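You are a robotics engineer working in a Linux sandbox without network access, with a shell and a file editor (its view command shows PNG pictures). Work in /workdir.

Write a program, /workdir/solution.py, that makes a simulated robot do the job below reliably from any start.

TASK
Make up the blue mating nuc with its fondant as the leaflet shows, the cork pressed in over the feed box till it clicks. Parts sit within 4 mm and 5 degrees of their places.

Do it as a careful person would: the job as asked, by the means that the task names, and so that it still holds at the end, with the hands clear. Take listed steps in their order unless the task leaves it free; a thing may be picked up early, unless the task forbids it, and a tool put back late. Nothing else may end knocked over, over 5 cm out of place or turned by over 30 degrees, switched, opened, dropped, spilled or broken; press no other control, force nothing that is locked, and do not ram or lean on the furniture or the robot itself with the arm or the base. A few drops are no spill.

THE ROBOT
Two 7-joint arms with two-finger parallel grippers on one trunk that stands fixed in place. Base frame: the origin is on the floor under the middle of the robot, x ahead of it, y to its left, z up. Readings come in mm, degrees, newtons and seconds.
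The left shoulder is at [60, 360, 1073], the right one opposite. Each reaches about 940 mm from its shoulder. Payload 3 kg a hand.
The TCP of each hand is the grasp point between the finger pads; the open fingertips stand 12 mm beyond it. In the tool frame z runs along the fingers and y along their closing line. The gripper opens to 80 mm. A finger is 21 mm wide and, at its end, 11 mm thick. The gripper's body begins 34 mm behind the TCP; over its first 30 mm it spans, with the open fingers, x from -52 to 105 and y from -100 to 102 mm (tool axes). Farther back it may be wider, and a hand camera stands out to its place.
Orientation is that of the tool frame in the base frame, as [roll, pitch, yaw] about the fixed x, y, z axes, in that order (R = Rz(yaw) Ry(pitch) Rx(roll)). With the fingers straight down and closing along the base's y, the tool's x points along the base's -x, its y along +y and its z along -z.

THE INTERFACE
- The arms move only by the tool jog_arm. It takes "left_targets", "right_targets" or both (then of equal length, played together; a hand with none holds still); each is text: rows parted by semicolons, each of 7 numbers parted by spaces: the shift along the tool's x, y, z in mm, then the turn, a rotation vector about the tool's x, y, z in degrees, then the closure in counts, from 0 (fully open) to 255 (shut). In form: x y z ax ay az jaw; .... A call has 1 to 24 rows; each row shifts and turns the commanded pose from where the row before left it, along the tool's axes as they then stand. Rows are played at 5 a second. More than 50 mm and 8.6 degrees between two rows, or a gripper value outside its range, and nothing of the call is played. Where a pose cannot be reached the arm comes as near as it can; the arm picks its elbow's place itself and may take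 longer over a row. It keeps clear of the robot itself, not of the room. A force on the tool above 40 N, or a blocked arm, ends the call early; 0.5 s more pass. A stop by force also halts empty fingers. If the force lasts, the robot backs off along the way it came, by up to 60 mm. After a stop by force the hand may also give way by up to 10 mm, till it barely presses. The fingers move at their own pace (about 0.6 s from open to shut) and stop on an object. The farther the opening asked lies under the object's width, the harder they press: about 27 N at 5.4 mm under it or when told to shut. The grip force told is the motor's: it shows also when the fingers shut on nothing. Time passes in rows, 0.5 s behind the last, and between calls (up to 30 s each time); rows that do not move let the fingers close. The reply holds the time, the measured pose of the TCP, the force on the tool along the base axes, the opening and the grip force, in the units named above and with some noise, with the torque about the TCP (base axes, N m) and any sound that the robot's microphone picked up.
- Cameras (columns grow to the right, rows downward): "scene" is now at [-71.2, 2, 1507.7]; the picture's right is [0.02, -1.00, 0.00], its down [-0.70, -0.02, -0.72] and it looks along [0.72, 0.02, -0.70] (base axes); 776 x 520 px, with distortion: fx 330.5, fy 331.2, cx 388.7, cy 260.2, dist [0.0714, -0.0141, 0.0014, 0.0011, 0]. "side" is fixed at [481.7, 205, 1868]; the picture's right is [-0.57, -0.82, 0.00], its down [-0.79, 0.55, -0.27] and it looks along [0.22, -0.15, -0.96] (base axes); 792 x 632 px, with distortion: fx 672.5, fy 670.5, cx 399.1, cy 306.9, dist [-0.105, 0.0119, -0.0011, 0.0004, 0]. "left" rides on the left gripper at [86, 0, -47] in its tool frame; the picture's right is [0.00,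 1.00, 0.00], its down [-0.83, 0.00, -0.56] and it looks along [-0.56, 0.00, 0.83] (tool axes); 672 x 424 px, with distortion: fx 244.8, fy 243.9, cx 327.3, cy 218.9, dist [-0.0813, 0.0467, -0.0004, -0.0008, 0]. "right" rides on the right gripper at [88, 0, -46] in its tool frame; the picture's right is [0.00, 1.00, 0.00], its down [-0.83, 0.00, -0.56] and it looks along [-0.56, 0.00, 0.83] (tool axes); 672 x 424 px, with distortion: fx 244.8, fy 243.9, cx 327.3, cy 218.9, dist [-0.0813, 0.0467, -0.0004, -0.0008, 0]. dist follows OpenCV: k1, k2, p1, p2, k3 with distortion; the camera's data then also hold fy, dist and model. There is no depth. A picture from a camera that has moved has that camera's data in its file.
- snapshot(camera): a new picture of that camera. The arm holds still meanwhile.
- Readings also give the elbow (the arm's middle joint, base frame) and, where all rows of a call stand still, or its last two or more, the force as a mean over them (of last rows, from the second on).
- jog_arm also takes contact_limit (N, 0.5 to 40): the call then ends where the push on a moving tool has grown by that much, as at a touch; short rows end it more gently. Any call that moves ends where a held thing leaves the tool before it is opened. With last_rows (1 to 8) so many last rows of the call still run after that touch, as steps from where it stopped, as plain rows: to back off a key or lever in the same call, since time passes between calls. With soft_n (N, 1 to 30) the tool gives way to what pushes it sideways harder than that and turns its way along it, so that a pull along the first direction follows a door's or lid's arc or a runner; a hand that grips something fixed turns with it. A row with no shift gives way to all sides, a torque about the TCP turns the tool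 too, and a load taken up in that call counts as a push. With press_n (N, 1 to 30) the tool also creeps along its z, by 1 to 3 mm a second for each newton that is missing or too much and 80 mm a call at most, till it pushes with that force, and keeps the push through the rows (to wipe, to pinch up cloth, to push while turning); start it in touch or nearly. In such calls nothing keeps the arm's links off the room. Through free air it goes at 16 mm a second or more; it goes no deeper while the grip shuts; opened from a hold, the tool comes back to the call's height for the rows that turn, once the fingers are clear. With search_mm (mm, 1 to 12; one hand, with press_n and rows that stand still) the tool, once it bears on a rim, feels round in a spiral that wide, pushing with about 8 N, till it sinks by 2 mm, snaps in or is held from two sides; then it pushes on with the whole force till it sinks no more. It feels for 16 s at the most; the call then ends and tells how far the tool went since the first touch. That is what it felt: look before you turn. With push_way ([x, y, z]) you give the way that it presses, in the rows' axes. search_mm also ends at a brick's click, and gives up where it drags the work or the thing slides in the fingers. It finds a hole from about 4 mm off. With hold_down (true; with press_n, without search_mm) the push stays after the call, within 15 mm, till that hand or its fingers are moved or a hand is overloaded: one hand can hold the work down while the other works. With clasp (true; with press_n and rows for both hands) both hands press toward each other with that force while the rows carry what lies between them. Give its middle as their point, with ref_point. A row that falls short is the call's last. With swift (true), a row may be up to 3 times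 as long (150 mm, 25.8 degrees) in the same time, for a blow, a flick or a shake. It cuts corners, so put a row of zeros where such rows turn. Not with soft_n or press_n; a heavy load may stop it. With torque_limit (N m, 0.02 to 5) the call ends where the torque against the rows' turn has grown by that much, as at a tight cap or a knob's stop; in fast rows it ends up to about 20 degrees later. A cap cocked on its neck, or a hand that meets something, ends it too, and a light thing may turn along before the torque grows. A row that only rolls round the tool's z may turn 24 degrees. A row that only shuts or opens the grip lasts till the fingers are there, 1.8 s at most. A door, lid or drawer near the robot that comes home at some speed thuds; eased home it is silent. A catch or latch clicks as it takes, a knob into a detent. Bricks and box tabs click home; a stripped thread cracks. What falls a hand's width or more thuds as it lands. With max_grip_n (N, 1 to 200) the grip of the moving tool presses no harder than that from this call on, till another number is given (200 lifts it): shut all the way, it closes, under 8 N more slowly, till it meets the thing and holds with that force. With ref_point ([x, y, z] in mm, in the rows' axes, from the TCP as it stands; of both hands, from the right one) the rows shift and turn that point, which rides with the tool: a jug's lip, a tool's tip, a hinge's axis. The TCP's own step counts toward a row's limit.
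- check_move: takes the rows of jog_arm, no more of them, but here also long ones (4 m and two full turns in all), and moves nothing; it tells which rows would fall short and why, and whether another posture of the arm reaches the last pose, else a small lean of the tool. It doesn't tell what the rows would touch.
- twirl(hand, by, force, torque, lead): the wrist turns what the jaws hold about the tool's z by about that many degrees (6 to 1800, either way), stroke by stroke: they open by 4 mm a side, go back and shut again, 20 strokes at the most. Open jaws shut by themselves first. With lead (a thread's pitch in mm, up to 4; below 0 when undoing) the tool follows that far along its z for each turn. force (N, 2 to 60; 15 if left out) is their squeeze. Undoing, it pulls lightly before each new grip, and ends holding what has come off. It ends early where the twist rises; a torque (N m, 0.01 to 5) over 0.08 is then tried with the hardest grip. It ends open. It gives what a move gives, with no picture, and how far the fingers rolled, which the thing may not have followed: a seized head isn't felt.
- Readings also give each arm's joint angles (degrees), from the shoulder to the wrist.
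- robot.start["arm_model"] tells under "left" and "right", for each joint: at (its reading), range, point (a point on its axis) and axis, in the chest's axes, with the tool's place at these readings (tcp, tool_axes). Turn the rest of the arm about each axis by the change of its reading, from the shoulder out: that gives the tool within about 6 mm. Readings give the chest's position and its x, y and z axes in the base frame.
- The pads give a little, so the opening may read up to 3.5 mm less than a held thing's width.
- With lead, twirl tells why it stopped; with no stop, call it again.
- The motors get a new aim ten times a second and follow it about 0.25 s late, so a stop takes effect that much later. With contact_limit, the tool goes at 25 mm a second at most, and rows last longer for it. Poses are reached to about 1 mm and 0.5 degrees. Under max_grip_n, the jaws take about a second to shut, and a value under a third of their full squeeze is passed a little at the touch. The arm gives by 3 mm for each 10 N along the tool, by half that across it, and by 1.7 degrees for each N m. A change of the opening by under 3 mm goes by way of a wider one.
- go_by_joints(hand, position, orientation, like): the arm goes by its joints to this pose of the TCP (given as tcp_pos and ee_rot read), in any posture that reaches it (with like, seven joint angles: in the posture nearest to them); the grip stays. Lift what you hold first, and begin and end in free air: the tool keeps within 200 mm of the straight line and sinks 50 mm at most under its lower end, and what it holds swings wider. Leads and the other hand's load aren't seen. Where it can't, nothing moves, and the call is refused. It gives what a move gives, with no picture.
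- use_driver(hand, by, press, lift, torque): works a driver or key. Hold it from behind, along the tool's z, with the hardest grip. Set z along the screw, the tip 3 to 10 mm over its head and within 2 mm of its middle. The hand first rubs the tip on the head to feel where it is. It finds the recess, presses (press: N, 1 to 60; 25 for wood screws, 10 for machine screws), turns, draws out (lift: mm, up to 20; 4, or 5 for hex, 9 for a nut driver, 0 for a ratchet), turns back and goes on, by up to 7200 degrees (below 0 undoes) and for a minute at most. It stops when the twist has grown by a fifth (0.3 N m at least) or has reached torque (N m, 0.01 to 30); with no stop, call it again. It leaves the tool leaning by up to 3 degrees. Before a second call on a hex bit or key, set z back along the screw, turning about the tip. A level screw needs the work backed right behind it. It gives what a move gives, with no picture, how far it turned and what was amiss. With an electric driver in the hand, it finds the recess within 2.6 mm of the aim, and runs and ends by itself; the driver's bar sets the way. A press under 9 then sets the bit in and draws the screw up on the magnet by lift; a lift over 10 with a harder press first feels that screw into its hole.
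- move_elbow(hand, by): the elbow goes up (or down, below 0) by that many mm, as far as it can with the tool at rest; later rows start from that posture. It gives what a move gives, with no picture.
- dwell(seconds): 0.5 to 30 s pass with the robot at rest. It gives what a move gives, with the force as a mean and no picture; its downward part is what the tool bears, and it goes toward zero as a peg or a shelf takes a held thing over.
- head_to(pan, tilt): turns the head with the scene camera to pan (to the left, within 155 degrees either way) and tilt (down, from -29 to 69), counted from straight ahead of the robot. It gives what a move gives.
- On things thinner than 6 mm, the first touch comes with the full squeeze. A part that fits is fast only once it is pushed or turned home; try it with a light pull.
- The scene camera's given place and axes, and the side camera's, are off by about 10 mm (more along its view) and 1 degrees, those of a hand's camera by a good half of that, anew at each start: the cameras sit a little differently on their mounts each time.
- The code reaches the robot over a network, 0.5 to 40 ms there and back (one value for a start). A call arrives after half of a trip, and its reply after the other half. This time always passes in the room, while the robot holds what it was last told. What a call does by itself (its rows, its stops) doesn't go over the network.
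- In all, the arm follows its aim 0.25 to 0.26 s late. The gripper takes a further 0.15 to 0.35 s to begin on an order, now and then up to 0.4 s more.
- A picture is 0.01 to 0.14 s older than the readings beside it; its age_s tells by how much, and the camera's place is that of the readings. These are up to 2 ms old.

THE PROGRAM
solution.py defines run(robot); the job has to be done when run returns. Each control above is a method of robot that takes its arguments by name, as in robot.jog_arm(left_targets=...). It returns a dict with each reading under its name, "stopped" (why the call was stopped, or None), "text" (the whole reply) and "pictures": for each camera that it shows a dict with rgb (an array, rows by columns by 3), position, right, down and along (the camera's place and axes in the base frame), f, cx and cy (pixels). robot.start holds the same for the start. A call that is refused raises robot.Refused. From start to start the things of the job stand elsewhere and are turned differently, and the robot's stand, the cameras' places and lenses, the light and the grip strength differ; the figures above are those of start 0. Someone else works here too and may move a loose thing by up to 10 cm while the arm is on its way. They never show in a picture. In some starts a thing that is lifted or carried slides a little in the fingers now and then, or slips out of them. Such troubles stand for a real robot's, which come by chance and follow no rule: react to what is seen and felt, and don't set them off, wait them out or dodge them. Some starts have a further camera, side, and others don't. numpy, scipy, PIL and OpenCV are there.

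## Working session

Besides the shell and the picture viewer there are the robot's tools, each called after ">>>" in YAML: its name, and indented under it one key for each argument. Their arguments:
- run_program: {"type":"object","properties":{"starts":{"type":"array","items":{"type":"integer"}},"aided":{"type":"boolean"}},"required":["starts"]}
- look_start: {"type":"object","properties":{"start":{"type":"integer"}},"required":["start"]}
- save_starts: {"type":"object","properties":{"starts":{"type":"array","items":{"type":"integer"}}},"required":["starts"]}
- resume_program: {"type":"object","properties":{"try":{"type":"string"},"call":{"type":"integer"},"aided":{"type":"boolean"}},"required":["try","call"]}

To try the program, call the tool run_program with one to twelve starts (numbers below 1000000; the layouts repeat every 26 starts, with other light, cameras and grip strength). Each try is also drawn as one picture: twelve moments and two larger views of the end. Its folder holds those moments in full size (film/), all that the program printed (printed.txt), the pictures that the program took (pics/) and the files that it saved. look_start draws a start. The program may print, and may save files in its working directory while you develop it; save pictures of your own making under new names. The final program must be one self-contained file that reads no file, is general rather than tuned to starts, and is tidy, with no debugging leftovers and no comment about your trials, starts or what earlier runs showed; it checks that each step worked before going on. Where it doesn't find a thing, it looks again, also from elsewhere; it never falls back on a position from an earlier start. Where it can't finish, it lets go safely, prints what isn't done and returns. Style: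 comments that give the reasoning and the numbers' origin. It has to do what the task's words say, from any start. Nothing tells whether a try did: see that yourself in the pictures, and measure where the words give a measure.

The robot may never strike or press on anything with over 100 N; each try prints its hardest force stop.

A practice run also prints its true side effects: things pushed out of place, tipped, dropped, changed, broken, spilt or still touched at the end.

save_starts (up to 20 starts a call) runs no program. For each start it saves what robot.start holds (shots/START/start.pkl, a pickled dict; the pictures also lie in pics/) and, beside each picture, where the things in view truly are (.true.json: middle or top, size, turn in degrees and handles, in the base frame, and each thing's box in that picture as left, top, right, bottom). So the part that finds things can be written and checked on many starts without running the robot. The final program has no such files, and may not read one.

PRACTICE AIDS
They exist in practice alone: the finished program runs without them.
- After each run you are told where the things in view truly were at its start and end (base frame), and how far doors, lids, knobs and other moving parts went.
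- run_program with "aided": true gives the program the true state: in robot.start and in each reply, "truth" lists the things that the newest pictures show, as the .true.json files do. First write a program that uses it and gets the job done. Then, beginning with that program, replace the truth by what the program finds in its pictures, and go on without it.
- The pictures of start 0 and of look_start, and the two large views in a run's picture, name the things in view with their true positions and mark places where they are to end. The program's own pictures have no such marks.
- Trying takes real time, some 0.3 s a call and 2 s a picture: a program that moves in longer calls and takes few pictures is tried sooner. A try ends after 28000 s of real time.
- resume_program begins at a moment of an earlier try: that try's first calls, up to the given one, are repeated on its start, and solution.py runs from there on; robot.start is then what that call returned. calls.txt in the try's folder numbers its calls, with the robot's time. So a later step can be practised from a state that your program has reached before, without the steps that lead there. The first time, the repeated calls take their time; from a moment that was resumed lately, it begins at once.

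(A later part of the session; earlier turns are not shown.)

View /workdir/tmp/a.png

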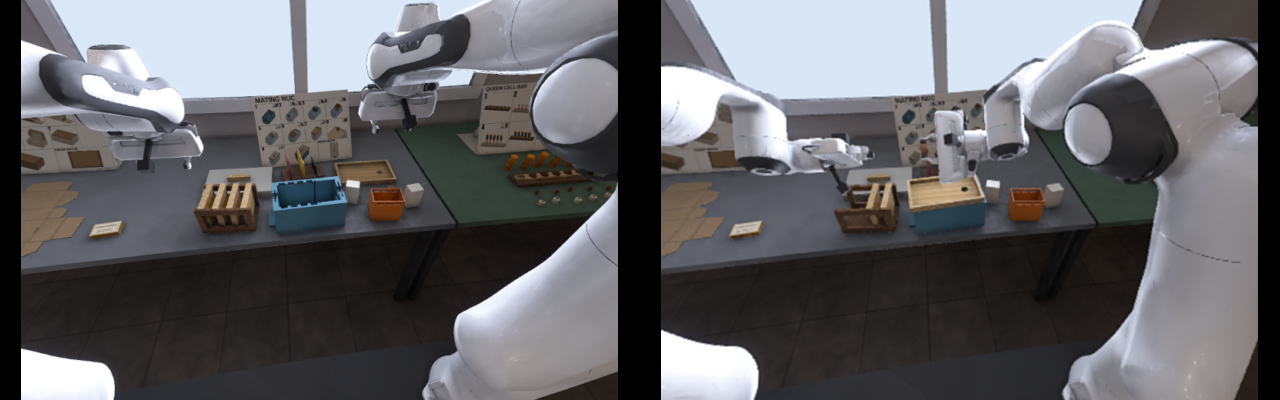

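```bash
cd /workdir; ls; ls dev; wc -l dev/p*.py dev/x_*.py
```

```text
bak
dev
pics
runs
shots
solution.py
start0
tmp
b.sh
base0.py
build.py
final.py
lg.sh
lg2.sh
lib.py
p0_head.py
p1_geom.py
p2_parts.py
p3_vision.py
p4_robot.py
p5_find.py
p5b_fallen.py
p6_plan.py
p7_job.py
stats.py
sub.py
t2.py
t_cal.py
t_cal0.py
t_fall.py
t_fall.sh
t_find.py
t_load.py
t_parts.py
t_plan.py
t_rec.py
util.py
v.py
x_dev.py
x_exp.py
x_exp_collect.py
x_motion.py
x_survey.py
    11 dev/p0_head.py
   196 dev/p1_geom.py
   218 dev/p2_parts.py
   333 dev/p3_vision.py
   215 dev/p4_robot.py
   159 dev/p5_find.py
   118 dev/p5b_fallen.py
   168 dev/p6_plan.py
   637 dev/p7_job.py
    25 dev/x_dev.py
    44 dev/x_exp.py
    34 dev/x_exp_collect.py
    42 dev/x_motion.py
    18 dev/x_survey.py
  2218 total
```

```bash
cd /workdir; cat dev/p0_head.py dev/p1_geom.py dev/p2_parts.py
```

```text
"""Makes up the blue mating nuc as the leaflet shows.

The order is: gate and vent screen, queen excluder, feed box, two fondant blocks, four comb frames,
inner cover, cork (pressed till it clicks), roof.

Every part is modelled by boxes and found by fitting their edges and colour to the pictures of the
two hand cameras, whose mounting errors are first measured on the nuc. For each part the program plans a
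hand and a grip, checks from close up that the part is still there, takes it, measures how it
hangs in the fingers while the other hand watches, lowers it by feel, and looks where it came to rest.
After any trouble the hands are emptied, the bench is looked over afresh and the step is tried again.
"""
import contextlib
import functools
import itertools

import cv2
import numpy as np
from scipy.spatial.transform import Rotation

# ---------------------------------------------------------------------------
# Poses (4 x 4 matrices; mm and degrees throughout)
# ---------------------------------------------------------------------------
UP = np.array([0.0, 0.0, 1.0])


def shift(x=0.0, y=0.0, z=0.0):
    pose = np.eye(4)
    pose[:3, 3] = x, y, z
    return pose


def turn(x=0.0, y=0.0, z=0.0):
    """Pose that turns by the rotation vector (x, y, z)."""
    pose = np.eye(4)
    pose[:3, :3] = cv2.Rodrigues(np.radians([x, y, z], dtype=float))[0]
    return pose


def nudge(six):
    return shift(*six[:3]) @ turn(*six[3:])


def inverse(pose):
    back = np.eye(4)
    back[:3, :3] = pose[:3, :3].T
    back[:3, 3] = -pose[:3, :3].T @ pose[:3, 3]
    return back


def apply(pose, points):
    return np.asarray(points, float) @ pose[:3, :3].T + pose[:3, 3]


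def apply_all(poses, points):
    return points @ poses[:, :3, :3].transpose(0, 2, 1) + poses[:, None, :3, 3]


def poses_of(rotations, places=0.0):
    poses = np.tile(np.eye(4), (len(rotations), 1, 1))
    poses[:, :3, :3], poses[:, :3, 3] = rotations.as_matrix(), places
    return poses


def raised(pose, by):
    return shift(z=by) @ pose


def six_of(pose):
    """Shift and rotation vector of a pose: the inverse of nudge."""
    return np.r_[pose[:3, 3], Rotation.from_matrix(pose[:3, :3]).as_rotvec(degrees=True)]


def heading(pose):
    return np.degrees(np.arctan2(pose[1, 0], pose[0, 0]))


def upright(pose):
    return shift(*pose[:3, 3]) @ turn(z=heading(pose))


def wrap(angle):
    return (angle + 180.0) % 360.0 - 180.0


def span(reach, step):
    return np.arange(-reach, reach + step / 2, step)


def norm(vector):
    return float(np.linalg.norm(vector))


# ---------------------------------------------------------------------------
# Solids made of boxes
# ---------------------------------------------------------------------------
def box(x, y, z):
    """A box from three ranges; a single number stands for plus and minus that."""
    return np.array([(-r, r) if np.isscalar(r) else r for r in (x, y, z)], float).T


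def corners(boxes):
    return np.array([corner for block in boxes for corner in itertools.product(*block.T)])


def carve(blocks, hollows):
    """The boxes that are left when the hollows are cut out of the blocks."""
    for hollow in hollows:
        left = []
        for block in blocks:
            if np.any(block[0] >= hollow[1]) or np.any(block[1] <= hollow[0]):
                left.append(block)
                continue
            rest = block.copy()
            for axis, side in itertools.product((1, 0, 2), (0, 1)):
                if (rest[side, axis] - hollow[side, axis]) * (2 * side - 1) > 1e-6:
                    piece = rest.copy()
                    piece[1 - side, axis] = rest[side, axis] = hollow[side, axis]
                    left.append(piece)
        blocks = left
    return blocks


def cells(low, high, step):
    """The middles of the equal cells, about step long, between low and high."""
    count = max(1, round((high - low) / step))
    return low + (np.arange(count) + 0.5) * (high - low) / count


class Shape:
    """A solid, with sample points along its convex edges and within it for fitting it to pictures.

    rings are circular edges (x, y, z, radius, 1 if their face looks up or -1 if down); plain
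    are boxes that belong to it but show no clean edges.
    """

    def __init__(self, blocks=(), hollows=(), rings=(), plain=(), step=4.0):
        solid = carve(list(blocks), hollows)
        self.boxes = np.array(solid + list(plain))
        self.bounds = np.array([self.boxes[:, 0].min(0), self.boxes[:, 1].max(0)])
        self.middle, self.size = self.bounds.mean(0), self.bounds[1] - self.bounds[0]
        self.thin = self.size[0] < 4
        # Seen from anywhere, a point within the solid is covered by the solid's own colour.
        cell = norm(self.size) / 14
        core = [point for block in solid or plain
                for point in itertools.product(*(cells(low, high, cell) for low, high in block.T))]
        self.core = np.array(core)[np.argsort(np.arange(len(core)) * 0.618 % 1)[:90]]  # an even scatter
        points, ways, outs = [], [], []  # each point, its edge's direction, and the signs of its two faces
        for block, axis, sides in itertools.product(solid, range(3), itertools.product((0, 1), (0, 1))):
            across = [k for k in range(3) if k != axis]
            along = cells(*block[:, axis], step)
            row = np.zeros((len(along), 3))
            row[:, axis] = along
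            row[:, across] = block[sides, across]
            # An edge is convex where just one of the four quadrants round it is solid.
            filled = np.zeros(len(row))
            for quadrant in itertools.product((-0.1, 0.1), repeat=2):
                probe = row.copy()
                probe[:, across] += quadrant
                probe[:, axis] += 0.013
                filled += self.contains(probe)
            points += list(row[filled == 1])
            ways += [np.eye(3)[axis]] * int(np.sum(filled == 1))
            outs += [(2 * np.array(sides) - 1) @ np.eye(3)[across]] * int(np.sum(filled == 1))
        for x, y, z, radius, face in rings:
            for angle in np.linspace(0, 2 * np.pi, 40, endpoint=False):
                points.append([x + radius * np.cos(angle), y + radius * np.sin(angle), z])
                ways.append([-np.sin(angle), np.cos(angle), 0])
                outs.append([round(np.cos(angle)), round(np.sin(angle)), face])
        self.points, self.ways, self.outs = np.array(points), np.array(ways), np.array(outs)

    def contains(self, points):
        inside = (points[:, None] > self.boxes[:, 0]) & (points[:, None] < self.boxes[:, 1])
        return inside.all(2).any(1)


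def hidden(eye, points, pose, boxes, grow=0.0):
    """Which of the points the boxes (at that pose) hide from the eye."""
    back = inverse(pose)
    start = apply(back, eye)
    way = (apply(back, points) - start).T
    pace = 1 / np.where(np.abs(way) < 1e-9, 1e-9, way)[:, :, None]

    def hits(low, high, rays):
        one, two = (low - grow - start).T[:, None] * pace[:, rays], (high + grow - start).T[:, None] * pace[:, rays]
        enter, leave = np.minimum(one, two).max(0), np.maximum(one, two).min(0)
        return ((enter < leave) & (enter < 1) & (leave > 0)).any(1)

    # Most rays miss even the box round them all.
    hit = hits(boxes[:, 0].min(0)[None], boxes[:, 1].max(0)[None], slice(None))
    if hit.any():
        hit[hit] = hits(boxes[:, 0], boxes[:, 1], hit)
    return hit


def gap(pose_a, boxes_a, pose_b, boxes_b):
    """Least distance between two sets of boxes along a separating axis; below 0 if they overlap."""
    between = inverse(pose_a) @ pose_b
    spin = between[:3, :3]
    axes = np.vstack([np.eye(3), spin.T, np.cross(np.eye(3)[:, None], spin.T[None]).reshape(9, 3)])
    length = np.linalg.norm(axes, axis=1)
    axes = axes[length > 0.05] / length[length > 0.05, None]
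    apart = (apply(between, boxes_b.mean(1))[None] - boxes_a.mean(1)[:, None]) @ axes.T
    reach_a = (boxes_a[:, 1] - boxes_a[:, 0]) / 2 @ np.abs(axes).T
    reach_b = (boxes_b[:, 1] - boxes_b[:, 0]) / 2 @ np.abs(axes @ spin).T
    return float((np.abs(apart) - reach_a[:, None] - reach_b[None]).max(2).min())


# ---------------------------------------------------------------------------
# The kit. Sizes are measured on the parts; each has its origin under its middle.
# ---------------------------------------------------------------------------
TABLE = 740.0  # height of the bench
FLOOR, RIM = 12.0, 120.0  # heights of the nuc's floor and walls
DOWN = np.diag([-1.0, 1.0, -1.0, 1.0])  # the tool with its fingers down
TIP = 12.0  # the fingertips stand this far beyond the TCP
DEPTH = 20.0  # the fingers take this much of a part: the whole length of their pads

# Places along the nuc, whose x runs from the landing board to the vent.
GATE_X, EXCLUDER_X, FEED_X, VENT_X = -114.0, 32.2, 69.7, 114.0
FRAME_XS = -87.0, -54.0, -21.0, 12.0
HOLE_X = 70.0  # the cork's hole in the inner cover
SLOT_XS = -55.0, 0.0, 55.0  # the slots of the block that holds the three plates
NOTCH_XS = -67.5, -22.5, 22.5, 67.5  # the notches of the stand that holds the frames


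def slot(x, half_width, half_length, floor):
    return box((x - half_width, x + half_width), half_length, (floor, 200))


NUC = Shape([box(123, 71, (0, RIM))],
            [slot(0, 105, 55, FLOOR), slot(GATE_X, 2.2, 29.2, 8), slot(VENT_X, 2.2, 39.2, 50),
             slot(EXCLUDER_X, 2.2, 60, FLOOR), slot(GATE_X, 10, 15, 104), slot(VENT_X, 10, 15, 104),
             *(slot(x, 11.2, 64.3, 109) for x in FRAME_XS)],
            plain=[box((-147, -123), 30, (0, 12))])
BLOCK = Shape([box(85, 45, (0, 26))], [slot(x, 2.2, 46, 6) for x in SLOT_XS])
STAND = Shape([box(90, 66, (0, 112))],
              [slot(0, 91, 54, 20), slot(0, 78, 54, -1), *(slot(x, 11, 67, 108) for x in NOTCH_XS)])
GATE = Shape([box(1.5, 28, (0, 110))], step=2.0)
VENT = Shape([box(1.5, 38, (0, 68))], step=2.0)
EXCLUDER = Shape([box(1.5, 59, (0, 106))], step=3.0)
FEED_BOX = Shape([box(34, 54, (0, 100))], [slot(0, 31.5, 51.5, 4)])
FONDANT = Shape([box(25.2, 20.2, (0.3, 85.2))], step=3.0)  # 52 x 42 x 86; its rounded edges show 0.8 further in
FRAME = Shape([box(10, 63, (84, 94))], plain=[box(6, 52, (0, 84))], step=3.0)
COVER = Shape([box(123, 71, (0, 21))], [slot(0, 113, 61, 5)], rings=[(HOLE_X, 0, 5, 12, 1)])
HANDLE = Shape([box(46, 10, (36, 58))])
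ROOF = Shape([box(131, 79, (0, 36))], [box(125, 73, (-1, 30))], plain=list(HANDLE.boxes))
# The cork's head is 33 across and 15 high, on a plug 21.6 across and 5 high.
CORK = Shape(rings=[(0, 0, 20, 16.5, 1), (0, 0, 5, 16.5, -1), (0, 0, 0, 10.8, -1)],
             plain=[box(7.6, 7.6, (0, 5)), *(box(16.5 * np.cos(a), 16.5 * np.sin(a), (5, 20)) for a in np.radians(range(15, 90, 15)))])

# Colours as ranges of hue, saturation and brightness, all taken against the grey bench.
BLUE = (188, 218), (0.28, 1), (0.25, 9)
RED = (-10, 14), (0.45, 1), (0.3, 9)
YELLOW = (37, 52), (0.52, 1), (0.4, 9)
ORANGE = (13, 32), (0.6, 1), (0.4, 9)
PINE = (28, 42), (0.27, 0.62), (0.7, 9)
TAN = (21, 32), (0.4, 0.66), (0.5, 9)
BROWN = (14, 35), (0.26, 0.72), (0.2, 1.3)
WHITE = (10, 70), (0.035, 0.3), (0.9, 9), (-180, 180), (0, 0.08), (1.7, 9)  # creamy, or neutral where it glares
BLACK = (-180, 180), (0, 0.6), (0, 0.6)
GREY = (-180, 180), (0, 0.12), (0.45, 1.4)
WAX = (33, 48), (0.6, 1), (0.3, 9)
SHADED_WHITE = (-180, 180), (0, 0.12), (1.3, 9)

# Once a part has fallen, the details count that tell which way up it is, and the colours of all its sides.
IN_DETAIL = {
    GATE: (Shape([box(1.5, 28, (0, 110))], [box(2, (y - 4.5, y + 4.5), (4.5, 13.5)) for y in (-14, 0, 14)], step=2.0), RED),
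    FEED_BOX: (Shape(FEED_BOX.boxes, [box(35, (y - 12, y + 12), (84, 92)) for y in (-29.5, 0, 29.5)]), ORANGE),
    FRAME: (Shape([box(10, 63, (84, 94)), box(10, 50, (0, 84))], [box(x, 44, (6, 84)) for x in ((-11, -9), (9, 11))], step=3.0),
            PINE + WAX),
    ROOF: (Shape(ROOF.boxes), WHITE + SHADED_WHITE),
}


class Grip:
    """A way to pinch a part, with a price for its drawbacks.

    take is the tool's pose in the part's frame as the fingers close, hold its pose once the part hangs from them.
    """

    def __init__(self, take, hold, width, price):
        self.take, self.hold, self.width, self.price = take, hold, width, price


def pinches(point, across, width, most_lean, price=0.0, most_roll=0):
    """Grips from above with the fingertips at point, closing along the heading across.

    The hand may lean about its closing line, which keeps the pads flat on the part. For more
    reach it may also roll the other way; then the part swings in line with the pads as it is lifted.
    """
    grips = []
    for half, lean, roll in itertools.product((90, -90), span(most_lean, 5), span(most_roll, 5)):
        tips = shift(*point) @ turn(z=across + half) @ DOWN
        rest = turn(y=lean) @ shift(z=-TIP)
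        grips.append(Grip(tips @ turn(x=roll) @ rest, tips @ rest, width, price + abs(lean) / 10 + roll ** 2 / 12))
    return grips


def plate_grips(shape):
    """Pinches on a plate's top edge; shallow ones, or toward an end, are easier to reach but less sure."""
    end = shape.size[1] / 2 - 13
    return [grip for y in np.linspace(-end, end, 5) for less in (0, 7)
            for grip in pinches((0, y, shape.size[2] - DEPTH + less), 0, 3, 50, abs(y) / 10 + less)]


def any_pinches(shape):
    """Pinches from all sides across any two opposite faces; dear if the pads hold little, or hold it far from its middle."""
    grips = []
    for axis, onto in enumerate((turn(z=90), np.eye(4), turn(x=90))):
        across = np.eye(3)[axis]
        plane = np.array(list(itertools.product(*([0] if k == axis else cells(*shape.bounds[:, k], 1.5) for k in range(3)))))
        for low, high in sorted({tuple(slab[:, axis]) for slab in (shape.bounds, *shape.boxes)}):
            solid = [shape.contains(plane + across * level + 0.01) for level in (low - 0.3, low + 0.3, high - 0.3, high + 0.3)]
            face, width = plane[~solid[0] & solid[1] & solid[2] & ~solid[3]], high - low
            if width > 76 or len(face) < 20:
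                continue
            for angle, half in itertools.product(range(0, 360, 15), (0, 180)):
                frame = shift(*across * (low + high) / 2) @ onto @ turn(y=angle) @ turn(z=half)
                x, _, z = apply(inverse(frame), face).T
                for along, depth in itertools.product(cells(x.min() - 9, x.max() + 9, max(12, np.ptp(x) / 8)), (16, 8, 3)):
                    # A pad is 18 wide; each point of the face stands for 2.25 square mm.
                    under = z[np.abs(x - along) < 9]
                    tip = under.min(initial=999) - 0.75 + depth
                    take, area = frame @ shift(along, 0, tip - TIP), 2.25 * np.sum(under < tip)
                    if area > 48 and gap(take, hand_boxes(width + 2), np.eye(4), shape.boxes) > 0.9:
                        grips.append(Grip(take, take, width, 3 + 300 / area + norm(take[:3, 3] - shape.middle) / 20))
    spins = [turn(z=angle) for angle in (range(0, 90, 15) if shape is CORK else [0])]  # what is round has faces all round
    return [Grip(spin @ grip.take, spin @ grip.hold, grip.width, grip.price) for spin in spins for grip in grips]


def lid_presses(top):
    """Presses along the sides and at the ends of the cover or the roof, clear of its rim, hole or handle."""
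    spots = [((x, y, top), 0) for x in (-55, 0, 55) for y in (-42, 42)] + [((x, 0, top), 90) for x in (-94, 94)]
    return [grip for point, across in spots for grip in pinches(point, across, 50, 40, norm(point[:2]) / 40)]


class Thing:
    """A thing on the bench. Its pose is None while it is not known; base is the thing that it stands in.

    Some are laid out in a holder, at one of its berths. twins are the turns that leave it the same.
    presses are ways to set the spread fingertips on its top, to slide it.
    astray is None unless it may have fallen; then it is the point near which it went.
    """

    def __init__(self, name, shape, colour, grips=(), holder=None, berths=(), twins=2, presses=()):
        self.name, self.shape, self.colour, self.grips, self.presses = name, shape, colour, grips, presses
        self.holder, self.berths = holder, berths
        self.twins = np.array([turn(z=360 * k / twins) for k in range(twins)])
        self.pose = self.base = self.astray = None

    def lose(self, near):
        """Note that it may lie any way up somewhere near that point."""
        self.pose, self.base, self.astray = None, None, np.array(near)
        self.shape, self.colour = IN_DETAIL.get(self.shape, (self.shape, self.colour))

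    def spare_grips(self):
        return any_pinches(self.shape)

    @property
    def placed(self):
        return self.base not in (None, self.holder)

    def rides_on(self, other):
        return self.base is not None and (self.base is other or self.base.rides_on(other))

    def nearest_twin(self, pose, like):
        return max(pose @ self.twins, key=lambda twin: np.trace(twin[:3, :3].T @ like[:3, :3]))


class Kit:
    def __init__(self):
        self.nuc = Thing("nuc", NUC, BLUE, twins=1)
        self.block = Thing("slotted block", BLOCK, BROWN)
        self.stand = Thing("frame stand", STAND, BROWN)
        slots, notches = [shift(x, 0, 6) for x in SLOT_XS], [shift(x, 0, 24) for x in NOTCH_XS]
        self.gate = Thing("entrance gate", GATE, RED, plate_grips(GATE), self.block, slots)
        self.vent = Thing("vent screen", VENT, BLACK, plate_grips(VENT), self.block, slots)
        self.excluder = Thing("queen excluder", EXCLUDER, YELLOW, plate_grips(EXCLUDER), self.block, slots)
        level = FEED_BOX.size[2] - DEPTH
        walls = [((x, 0, level), 0) for x in (-32.7, 32.7)] + [((0, y, level), 90) for y in (-52.7, 52.7)]
        self.feed_box = Thing("feed box", FEED_BOX, ORANGE, pinches((0, 0, level), 0, 68, 30)
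                              + [grip for point, across in walls for grip in pinches(point, across, 2.5, 30, 3)])
        # In the feed box there is room for the fingers only beside a block's narrow way, and only above its top.
        grips = pinches((0, 0, 71), 90, 42, 35) + pinches((0, 0, 71), 0, 52, 35, 20)
        presses = pinches((0, 0, 86), 90, 12, 0) + pinches((0, 0, 86), 0, 12, 0)
        self.fondant = [Thing("fondant block", FONDANT, WHITE, grips, presses=presses) for _ in range(2)]
        self.frames = [Thing("comb frame", FRAME, PINE, pinches((0, 0, 80), 0, 20, 20), self.stand, notches)
                       for _ in range(4)]
        rims = [((x, y, 7), 90, abs(x) / 30) for x in span(80, 40) for y in (-66, 66)]
        rims += [((x, 0, 7), 0, 4) for x in (-118, 118)]
        grips = [grip for point, across, price in rims for grip in pinches(point, across, 10, 25, price, 5)]
        self.cover = Thing("inner cover", COVER, PINE, grips, twins=1, presses=lid_presses(5))
        self.cork = Thing("cork", CORK, TAN, twins=12,
                          grips=[grip for across in range(0, 180, 15) for z in (7, 11)
                                 for grip in pinches((0, 0, z), across, 33, 40, z - 7)])
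        grips = [grip for z in (38, 41, 44) for x in span(25, 25)
                 for grip in pinches((x, 0, z), 90, 20, 25, (z - 38) / 2 + abs(x) / 8, 10)]
        self.roof = Thing("roof", ROOF, WHITE, grips, presses=lid_presses(36))
        self.lids = self.cover, self.roof
        # The most conspicuous come first: what is found helps to rule out look-alikes.
        self.things = [self.nuc, self.roof, self.cover, *self.frames, self.stand, self.feed_box,
                       self.excluder, self.gate, self.block, self.vent, *self.fondant, self.cork]

    @property
    def known(self):
        return [thing for thing in self.things if thing.pose is not None]

    def around(self, *but):
        """The (pose, boxes) of all known things but the given ones."""
        return [(thing.pose, thing.shape.boxes) for thing in self.known if thing not in but]

    def relocate(self, thing, pose):
        """Give a thing a new pose; what stands in it goes along."""
        if thing.pose is not None:
            pose = thing.nearest_twin(pose, thing.pose)
            for rider in self.known:
                if rider.rides_on(thing):
                    rider.pose = pose @ inverse(thing.pose) @ rider.pose
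        thing.pose = pose

    @property
    def cruise(self):
        """A height that clears everything, even with a load that has slid in the fingers."""
        tops = [apply(thing.pose, corners([thing.shape.bounds]))[:, 2].max() for thing in self.known]
        return max([TABLE + RIM, *tops]) + 35
```

```bash
cd /workdir; cat dev/p4_robot.py
```

```text
# ---------------------------------------------------------------------------
# The arms
# ---------------------------------------------------------------------------
# The hand camera in the tool frame, from the robot's data sheet.
CAMERA = shift(87, 0, -47) @ turn(y=-34.25) @ turn(z=90)


class Trouble(Exception):
    """A step did not go as planned."""


class Lost(Exception):
    """A part is gone for good, so that another try is of no use."""


def tool(point, yaw, lean=0.0):
    """Tool pose with the fingers down, then tipped toward the camera's side. At yaw 0 the camera is nearest the robot."""
    return shift(*point) @ turn(z=yaw) @ DOWN @ turn(y=lean)


def camera_at(eye, yaw, lean):
    """Tool pose that puts the camera at eye. It looks straight down at a lean of 34 degrees."""
    pose = tool([0, 0, 0], yaw, lean)
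    return shift(*(eye - apply(pose, CAMERA[:3, 3]))) @ pose


@functools.cache
def hand_boxes(width):
    """Fingers, body and camera of a hand in its tool frame (data sheet; the fingers thicken upward)."""
    half = width / 2
    finger = [box(10.5, (half, half + thick), heights)
              for thick, heights in ((12, (4, TIP)), (16, (-6, 4)), (21, (-20, -6)), (27, (-34, -20)))]
    body = [box(25, 102, (-46, -34)), box((-43, 38), 72, (-46, -38)), box(33, 102, (-46, -38)),
            box((-53, 49), 72, (-100, -45)), box(41, 102, (-100, -45)),
            box((72, 105), 18, (-70, -44)), box((0, 95), 15, (-110, -60)), box(55, 55, (-210, -100))]
    return np.array(finger + [np.sort(b * [1, -1, 1], 0) for b in finger] + body)


HAND = corners(hand_boxes(80))


class Rig:
    """The robot with its latest readings."""

    def __init__(self, robot):
        self.robot, self.last = robot, robot.start
        self.left, self.right = Arm(self, "left", 1), Arm(self, "right", -1)
        self.left.other, self.right.other = self.right, self.left
        self.arms = self.left, self.right
        self.clicks = 0

    def nearest(self, pose):
        return min(self.arms, key=lambda arm: norm((arm.pose - pose)[:3, 3]))

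    def jog(self, **arguments):
        """Play rows; False if they were stopped."""
        self.last = self.robot.jog_arm(**arguments)
        self.clicks += any(sound in str(self.last.get("heard")) for sound in ("click", "snap"))
        heard(self.last, arguments)  # dev
        return not self.last["stopped"]


class Arm:
    def __init__(self, rig, side, sign):
        self.rig, self.side, self.sign = rig, side, sign
        self.shoulder = np.array([60.0, 360.0 * sign, 1073.0])
        self.camera = Camera()
        self.aim = self.pose  # rows count from the commanded pose, so it is tracked here
        self.opening = 80.0  # as commanded; 0 squeezes

    def reading(self, name):
        return self.rig.last[f"{self.side}_{name}"]

    @property
    def pose(self):
        pose = shift(*self.reading("tcp_pos"))
        pose[:3, :3] = Rotation.from_euler("xyz", self.reading("ee_rot"), degrees=True).as_matrix()
        return pose

    @property
    def width(self):
        return self.reading("gripper_width")

    @property
    def holding(self):
        """Shut on nothing the fingers read 0, on the thinnest part 1.4."""
        return self.opening == 0 and self.width > 0.7

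    def wrist(self, poses):
        """The yaw at which the wrist is in the middle of its 328 degrees, and how far the poses are turned from it."""
        away = poses[..., :3, 3] - self.shoulder
        bearing = np.arctan2(away[..., 1], away[..., 0])
        # Tipping the hand sideways takes 1.1 times that angle out of the wrist's turn (fitted to the joint readings).
        sideways = np.arcsin(poses[..., 1, 2] * np.cos(bearing) - poses[..., 0, 2] * np.sin(bearing))
        centre = np.degrees(bearing - 1.1 * sideways) - 45 * self.sign
        yaw = np.degrees(np.arctan2(-poses[..., 1, 0] - poses[..., 0, 1], poses[..., 1, 1] - poses[..., 0, 0]))
        return centre, wrap(yaw - centre)

    def wrist_point(self, poses):
        """The last joint's axis is met 207 behind the TCP, and the wrist lies 88 beside that point (arm_model)."""
        ahead = poses[..., :3, 2]
        flange = poses[..., :3, 3] - 207 * ahead
        inward = self.shoulder - flange
        inward = inward - (inward * ahead).sum(-1, keepdims=True) * ahead
        return flange + 88 * inward / np.linalg.norm(inward, axis=-1, keepdims=True)

    def forearm(self, pose):
        """The wrist's housing and the forearm's end as (pose, boxes); the forearm rises toward the elbow."""
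        wrist = self.wrist_point(pose)
        way = self.shoulder + 100 * UP - wrist
        return shift(*wrist), np.array([box(60, 60, 66) + way * along / norm(way) for along in (0, 110)])

    def strain(self, poses):
        """0 for a pose within easy reach, a few points near the arm's limits, infinite beyond them.

        The straight arm spans 719 from shoulder to wrist. Only high over the bench is there room to hold the hand level.
        """
        stretch = np.linalg.norm(self.wrist_point(poses) - self.shoulder, axis=-1)
        roll = np.abs(self.wrist(poses)[1])
        beyond = (stretch > 712) | (roll > 155) | (poses[..., 2, 2] > np.where(poses[..., 2, 3] > TABLE + 280, 0.3, -0.45))
        return np.where(beyond, np.inf, np.maximum(0, stretch - 680) / 6 + np.maximum(0, roll - 120) / 12)

    def drawn_in(self, pose, reach):
        """The pose, moved level toward the shoulder till it is within reach of it."""
        away = (pose[:3, 3] - self.shoulder) * [1, 1, 0]
        return shift(*-away * max(0.0, 1 - reach / norm(away))) @ pose

    def eased(self, pose):
        """The pose, drawn in till the arm reaches it with ease."""
        return min((self.drawn_in(pose, reach) for reach in range(900, 500, -15)), key=lambda near: max(2, self.strain(near)))

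    def tidy_elbow(self):
        """Raise an elbow that hangs sideways while the upper arm leans back: reaching out so would turn the shoulder over."""
        for _ in range(2):
            lean, twist = self.reading("joint angles")[1:3]
            if lean < 0 and abs(twist) > 30:
                self.rig.last = self.rig.robot.move_elbow(hand=self.side, by=400)
                self.aim = self.pose
                log("  elbow", np.round(self.reading("joint angles")))  # dev

    @property
    def twisted(self):
        """Whether the shoulder has turned over, so that its joints are near their ends."""
        return abs(self.reading("joint angles")[2]) > 100

    def untwist(self):
        """Go by the joints to the plainest posture, with the hand straight ahead of the shoulder."""
        self.rig.last = self.rig.robot.go_by_joints(hand=self.side, position=[540, 360 * self.sign, 1100],
                                                    orientation=[180, 0, 180], like=[0, -10, 0, 125, 0, 65, 0])
        self.aim = self.pose
        log("  untwist", self.rig.last["time"], np.round(self.reading("joint angles")))  # dev

    def coordinates(self, pose):
        """Position, tilt from straight down, and yaw counted the way round that the wrist can turn."""
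        yaw = sum(self.wrist(pose))
        # The tilt turns along with the yaw, which keeps a held thing upright all the way.
        return np.r_[pose[:3, 3], six_of(turn(z=-yaw) @ pose @ DOWN)[3:5], yaw]

    def path(self, goals, step):
        """Poses from the present aim through the goals, within the limits of a row (50 mm, 8.6 degrees)."""
        poses = [self.aim]
        for goal in goals:
            a, b = self.coordinates(poses[-1]), self.coordinates(goal)
            count = int(np.ceil(max(norm((b - a)[:3]) / step, norm((b - a)[3:]) / 8) - 1e-6))
            poses += [shift(*v[:3]) @ turn(z=v[5]) @ turn(*v[3:5]) @ DOWN for v in np.linspace(a, b, count + 1)[1:]]
        return poses

    def go(self, *goals, step=45.0, rest=1, **options):
        """Move through the goals and stand still for rest rows. False if the move was stopped."""
        poses = self.path(goals, step)
        poses += poses[-1:] * rest
        jaw = round(255 * (1 - self.opening / 80))
        rows = [" ".join(f"{v:.3f}" for v in six_of(inverse(a) @ b)) + f" {jaw}" for a, b in zip(poses, poses[1:])]
        through = all(self.rig.jog(**{f"{self.side}_targets": ";".join(rows[first:first + 24])}, **options)
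                      for first in range(0, len(rows), 24))
        if not through:  # dev
            log("  STOP", self.side, self.rig.last["stopped"].split(";")[0][11:70], self.pose[:3, 3], "goal", poses[-1][:3, 3], self.reading("ft_force"))  # dev
        # A stop, a push by force or a row out of reach leaves the commanded pose about where the tool is.
        as_told = through and "press_n" not in options and "out of reach" not in self.rig.last["text"]
        self.aim = poses[-1] if as_told else self.pose
        return through

    def shift_to(self, goal, point=(0, 0, 0), **options):
        """Move by what the readings say is left till a point of the tool is where goal puts it.

        The arm wanders up to 3 mm from its aim, but slowly, so over a short way this is exact to its 1 mm steps.
        """
        aim = shift(*(apply(self.aim, point) + apply(goal, point) - apply(self.pose, point)))
        aim[:3, :3] = goal[:3, :3]
        return self.go(aim @ shift(*-np.array(point, float)), **options)

    def settle(self, goal, point=(0, 0, 0), slack=(0.7, 0.7, 0.7), axes=np.eye(3)):
        """Correct till that point is within slack along the axes, or as near as a few tries get."""
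        for _ in range(6):
            miss = (apply(goal, point) - apply(self.pose, point)) @ axes
            if np.all(np.abs(miss) <= slack):
                break
            self.shift_to(goal, point, rest=2)
        if _ > 2:  # dev
            log("  settle", _, miss, six_of(self.pose @ inverse(goal))[3:])  # dev
        if norm(miss) > 4:
            raise Trouble("the arm does not get there")

    def set_opening(self, opening):
        self.opening = opening
        self.go(rest=2)

    def snapshot(self):
        picture = self.rig.robot.snapshot(camera=self.side)["pictures"][self.side]
        # Of its own hand the camera sees only the fingers and the front of the body.
        screens = [(self.pose, hand_boxes(self.width)[:9]), (self.other.pose, hand_boxes(self.other.width))]
        view = View(picture, self.camera, screens)
        # The TCP's reading places the camera more truly than the picture's own data do.
        view.told[:3, 3] = self.pose[:3, 3] + view.told[:3, :3] @ CAMERA[:3, :3].T @ CAMERA[:3, 3]
        return view
```

```bash
cd /workdir; cat dev/p6_plan.py
```

```text
# ---------------------------------------------------------------------------
# Choosing a hand and a grip
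# ---------------------------------------------------------------------------
BENCH_TOP = (np.eye(4), np.array([box((500, 1200), 1000, (0, TABLE))]))
RELEASE = 7.0  # how far the fingers open to let go


def room(pose, boxes, obstacles):
    """Clearance between a set of boxes and the obstacles."""
    near = [obstacle for obstacle in obstacles if obstacle is BENCH_TOP or norm(obstacle[0][:2, 3] - pose[:2, 3]) < 380]
    return min([gap(pose, boxes, *obstacle) for obstacle in near], default=np.inf)


def headroom(pose, boxes, obstacles, margin=1.5):
    """How far the boxes have to be raised to keep that margin from the obstacles."""
    rise = 0.0
    while (short := margin - room(raised(pose, rise), boxes, obstacles)) > 0.05:
        rise += max(short, 0.7)
    return max(rise, TABLE + margin - apply(pose, corners(boxes))[:, 2].min())


class Plan:
    """Which arm takes a thing by which grip, how far its fingers open for it, and which way round it is put down.

    hold is the thing's pose in the tool frame; origin is the pose to which it is put back if need be.
    """

    def __init__(self, thing, arm, grip, twin, opening, price):
        self.thing, self.arm, self.grip, self.twin, self.opening, self.price = thing, arm, grip, twin, opening, price
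        self.hold, self.origin = inverse(grip.hold), None


class Planner:
    """Plans moves of one thing from one pose, by one of the arms and grips given. obstacles are in the way only at the start."""

    def __init__(self, arms, kit, thing, start, grips, obstacles=()):
        self.arms, self.thing, self.start, self.grips = arms, thing, start, grips
        self.others, self.cruise = kit.around(thing), kit.cruise
        self.neighbours = [*self.others, *obstacles]
        self.holds = np.array([grip.hold for grip in grips])
        takes = start @ np.array([grip.take for grip in grips])
        self.prices = np.array([grip.price for grip in grips]) + [self.strain(arm, takes, start) for arm in arms]
        self.rooms = {}

    def strain(self, arm, tools, pose):
        """The strain both down there and with the thing lifted to cruising height."""
        lift = max(0.0, self.cruise - apply(pose, corners([self.thing.shape.bounds]))[:, 2].min())
        return np.maximum(arm.strain(tools), arm.strain(raised(tools, lift)))

    def access(self, grip):
        """The clearance of the open hand as it takes the thing, and the opening that gives the most."""
        if grip not in self.rooms:
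            take, options = self.start @ grip.take, [(0, 0)]
            for margin in (8, 6, 4):
                opening = min(80, grip.width + 2 * margin)
                hand = hand_boxes(opening)
                # To pick up what lies flat, the fingertips have to touch the bench.
                touch = 0 if self.thing.astray is None else 2.5
                if gap(take, hand, *BENCH_TOP) + touch > 0.9 and gap(take, hand, self.start, self.thing.shape.boxes) > 0.9:
                    options.append((min(room(take, hand, self.neighbours), margin + 1), opening))
                    if options[-1][0] > margin - 1 or options[-1][0] < -4:
                        break
            self.rooms[grip] = max(options)
        return self.rooms[grip]

    def takes(self):
        """All ways to pick the thing up, about the cheapest first."""
        for a, g in ranked(self.prices):
            arm, grip = self.arms[a], self.grips[g]
            clear, opening = self.access(grip)
            if clear > 2.5 and forearm_free(arm, self.start @ grip.take, self.neighbours):
                yield Plan(self.thing, arm, grip, np.eye(4), opening, self.prices[a, g] + (9 - clear) / 2)

    def to(self, seat, limit=np.inf):
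        """The cheapest plan that takes the thing to that seat, or None if there is none under the limit.

        The price adds up strain on the arm, tight clearance, and the fall left when the fingers cannot follow it down.
        """
        puts = seat @ self.thing.twins[:, None] @ self.holds
        prices = self.prices[:, None] + [self.strain(arm, puts, seat) for arm in self.arms]
        best = None
        for a, t, g in ranked(prices):
            if prices[a, t, g] >= limit:
                break
            arm, grip = self.arms[a], self.grips[g]
            clear, opening = self.access(grip)
            price = prices[a, t, g] + (9 - clear) / 2
            if clear > 2.5 and price < limit:
                fall = headroom(puts[t, g], hand_boxes(grip.width + RELEASE), self.others)
                ends = (self.start @ grip.take, self.neighbours), (raised(puts[t, g], fall), self.others)
                if price + fall / 4 < limit and all(forearm_free(arm, *end) for end in ends):
                    limit = price + fall / 4
                    best = Plan(self.thing, arm, grip, self.thing.twins[t], opening, limit)
        return best


def ranked(prices):
    """The indices of the finite prices, from the lowest up."""
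    return zip(*np.unravel_index(np.argsort(prices, axis=None)[:np.isfinite(prices).sum()], prices.shape))


def meetings(kit, giver):
    """Poses in which to hold a thing out to the other hand, the most comfortable first.

    The giver's fingers and the thing's own downward way, along which the taker comes, meet from left and right.
    """
    hold, down = giver.grip.hold, -UP
    apart = hold[:3, 2] - down
    between = (hold[:3, 3] + giver.thing.shape.middle + UP * giver.thing.shape.size[2] / 2) / 2
    # High enough for the thing, or a level wrist, to clear everything.
    height = kit.cruise + max(150, np.linalg.norm(corners([giver.thing.shape.bounds]) - between, axis=1).max())
    level = np.eye(4)
    level[:3, :3] = Rotation.align_vectors([0, -giver.arm.sign, 0], apart + 1e-6)[0].as_matrix()
    poses = np.array([shift(600, 0, height) @ turn(y=angle) @ level @ shift(*-between) for angle in range(0, 360, 20)])
    # Hands that point down and a little forward leave the wrists the most play.
    prices = giver.arm.strain(poses @ hold) - 3 * poses[:, :3, :3] @ (hold[:3, 2] + down) @ [0.4, 0, -0.9]
    return [poses[k] for k, in ranked(prices)]


def plan_taking_over(kit, giver, pose, seat):
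    """How the other hand takes a thing that the giver holds out at that pose, and puts it on the seat."""
    thing = giver.thing
    hand = pose @ giver.grip.hold, hand_boxes(giver.grip.width + RELEASE)
    grips = [grip for grip in thing.grips if gap(pose @ grip.take, hand_boxes(min(80, grip.width + 12)), *hand) > 5]
    return Planner([giver.arm.other], kit, thing, pose, grips, [hand]).to(seat) if grips else None


def plan_handover(kit, planner, seat):
    """The giver's plan and the pose in which it holds the thing out, if there is one: the best of the first few that work."""
    def options():
        for giver in itertools.islice(planner.takes(), 400):
            for pose in meetings(kit, giver)[:3]:
                if taker := plan_taking_over(kit, giver, pose, seat):
                    yield giver.price + taker.price, giver, pose
                    break

    return min(itertools.islice(options(), 8), key=lambda option: option[0], default=(0,))[1:]


def forearm_free(arm, pose, obstacles):
    return room(*arm.forearm(pose), [*obstacles, BENCH_TOP]) > 3


def plan_slide(arms, kit, thing, goal):
    """The arm and the press with which to slide a thing to goal, or None."""
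    others = kit.around(thing)
    options = [(press.price + max(arm.strain(raised(pose @ press.take, rise)) for pose in (thing.pose, goal) for rise in (0, 130))
                + norm((arm.pose - goal)[:3, 3]) / 200, arm, press) for arm in arms for press in thing.presses]
    for price, arm, press in sorted(options, key=lambda option: option[0]):
        if price < np.inf and all(room(pose @ press.take, hand_boxes(press.width), others) > 1.5
                                  and forearm_free(arm, pose @ press.take, others) for pose in (thing.pose, goal)):
            return arm, press
    return None


def free_places(kit, thing, views):
    """Poses on bare bench with 25 mm of room round them, the nearest to the thing first."""
    others, outline = kit.around(thing), [thing.shape.bounds]
    spots = [np.array(spot) for spot in itertools.product(range(600, 860, 50), range(-600, 601, 50))]
    for spot in sorted(spots, key=lambda spot: norm(spot - thing.pose[:2, 3])):
        for yaw in range(0, 360, 45):
            pose = shift(*spot, TABLE) @ turn(z=yaw)
            low, high = (extreme(apply(pose, corners(outline)), 0) for extreme in (np.min, np.max))
            floor = np.array(list(itertools.product(*(cells(low[k] - 25, high[k] + 25, 12) for k in (0, 1)), [TABLE])))
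            # What the kit's own things hide from the cameras is known to be bare; the rest must look it.
            bare = np.concatenate([view.values(view.tint(GREY), floor)[view.sees(floor, kit.around())] for view in views])
            if room(pose, np.array(outline), others) > 25 and len(bare) > len(floor) / 4 and bare.mean() > 0.93:
                yield pose
```

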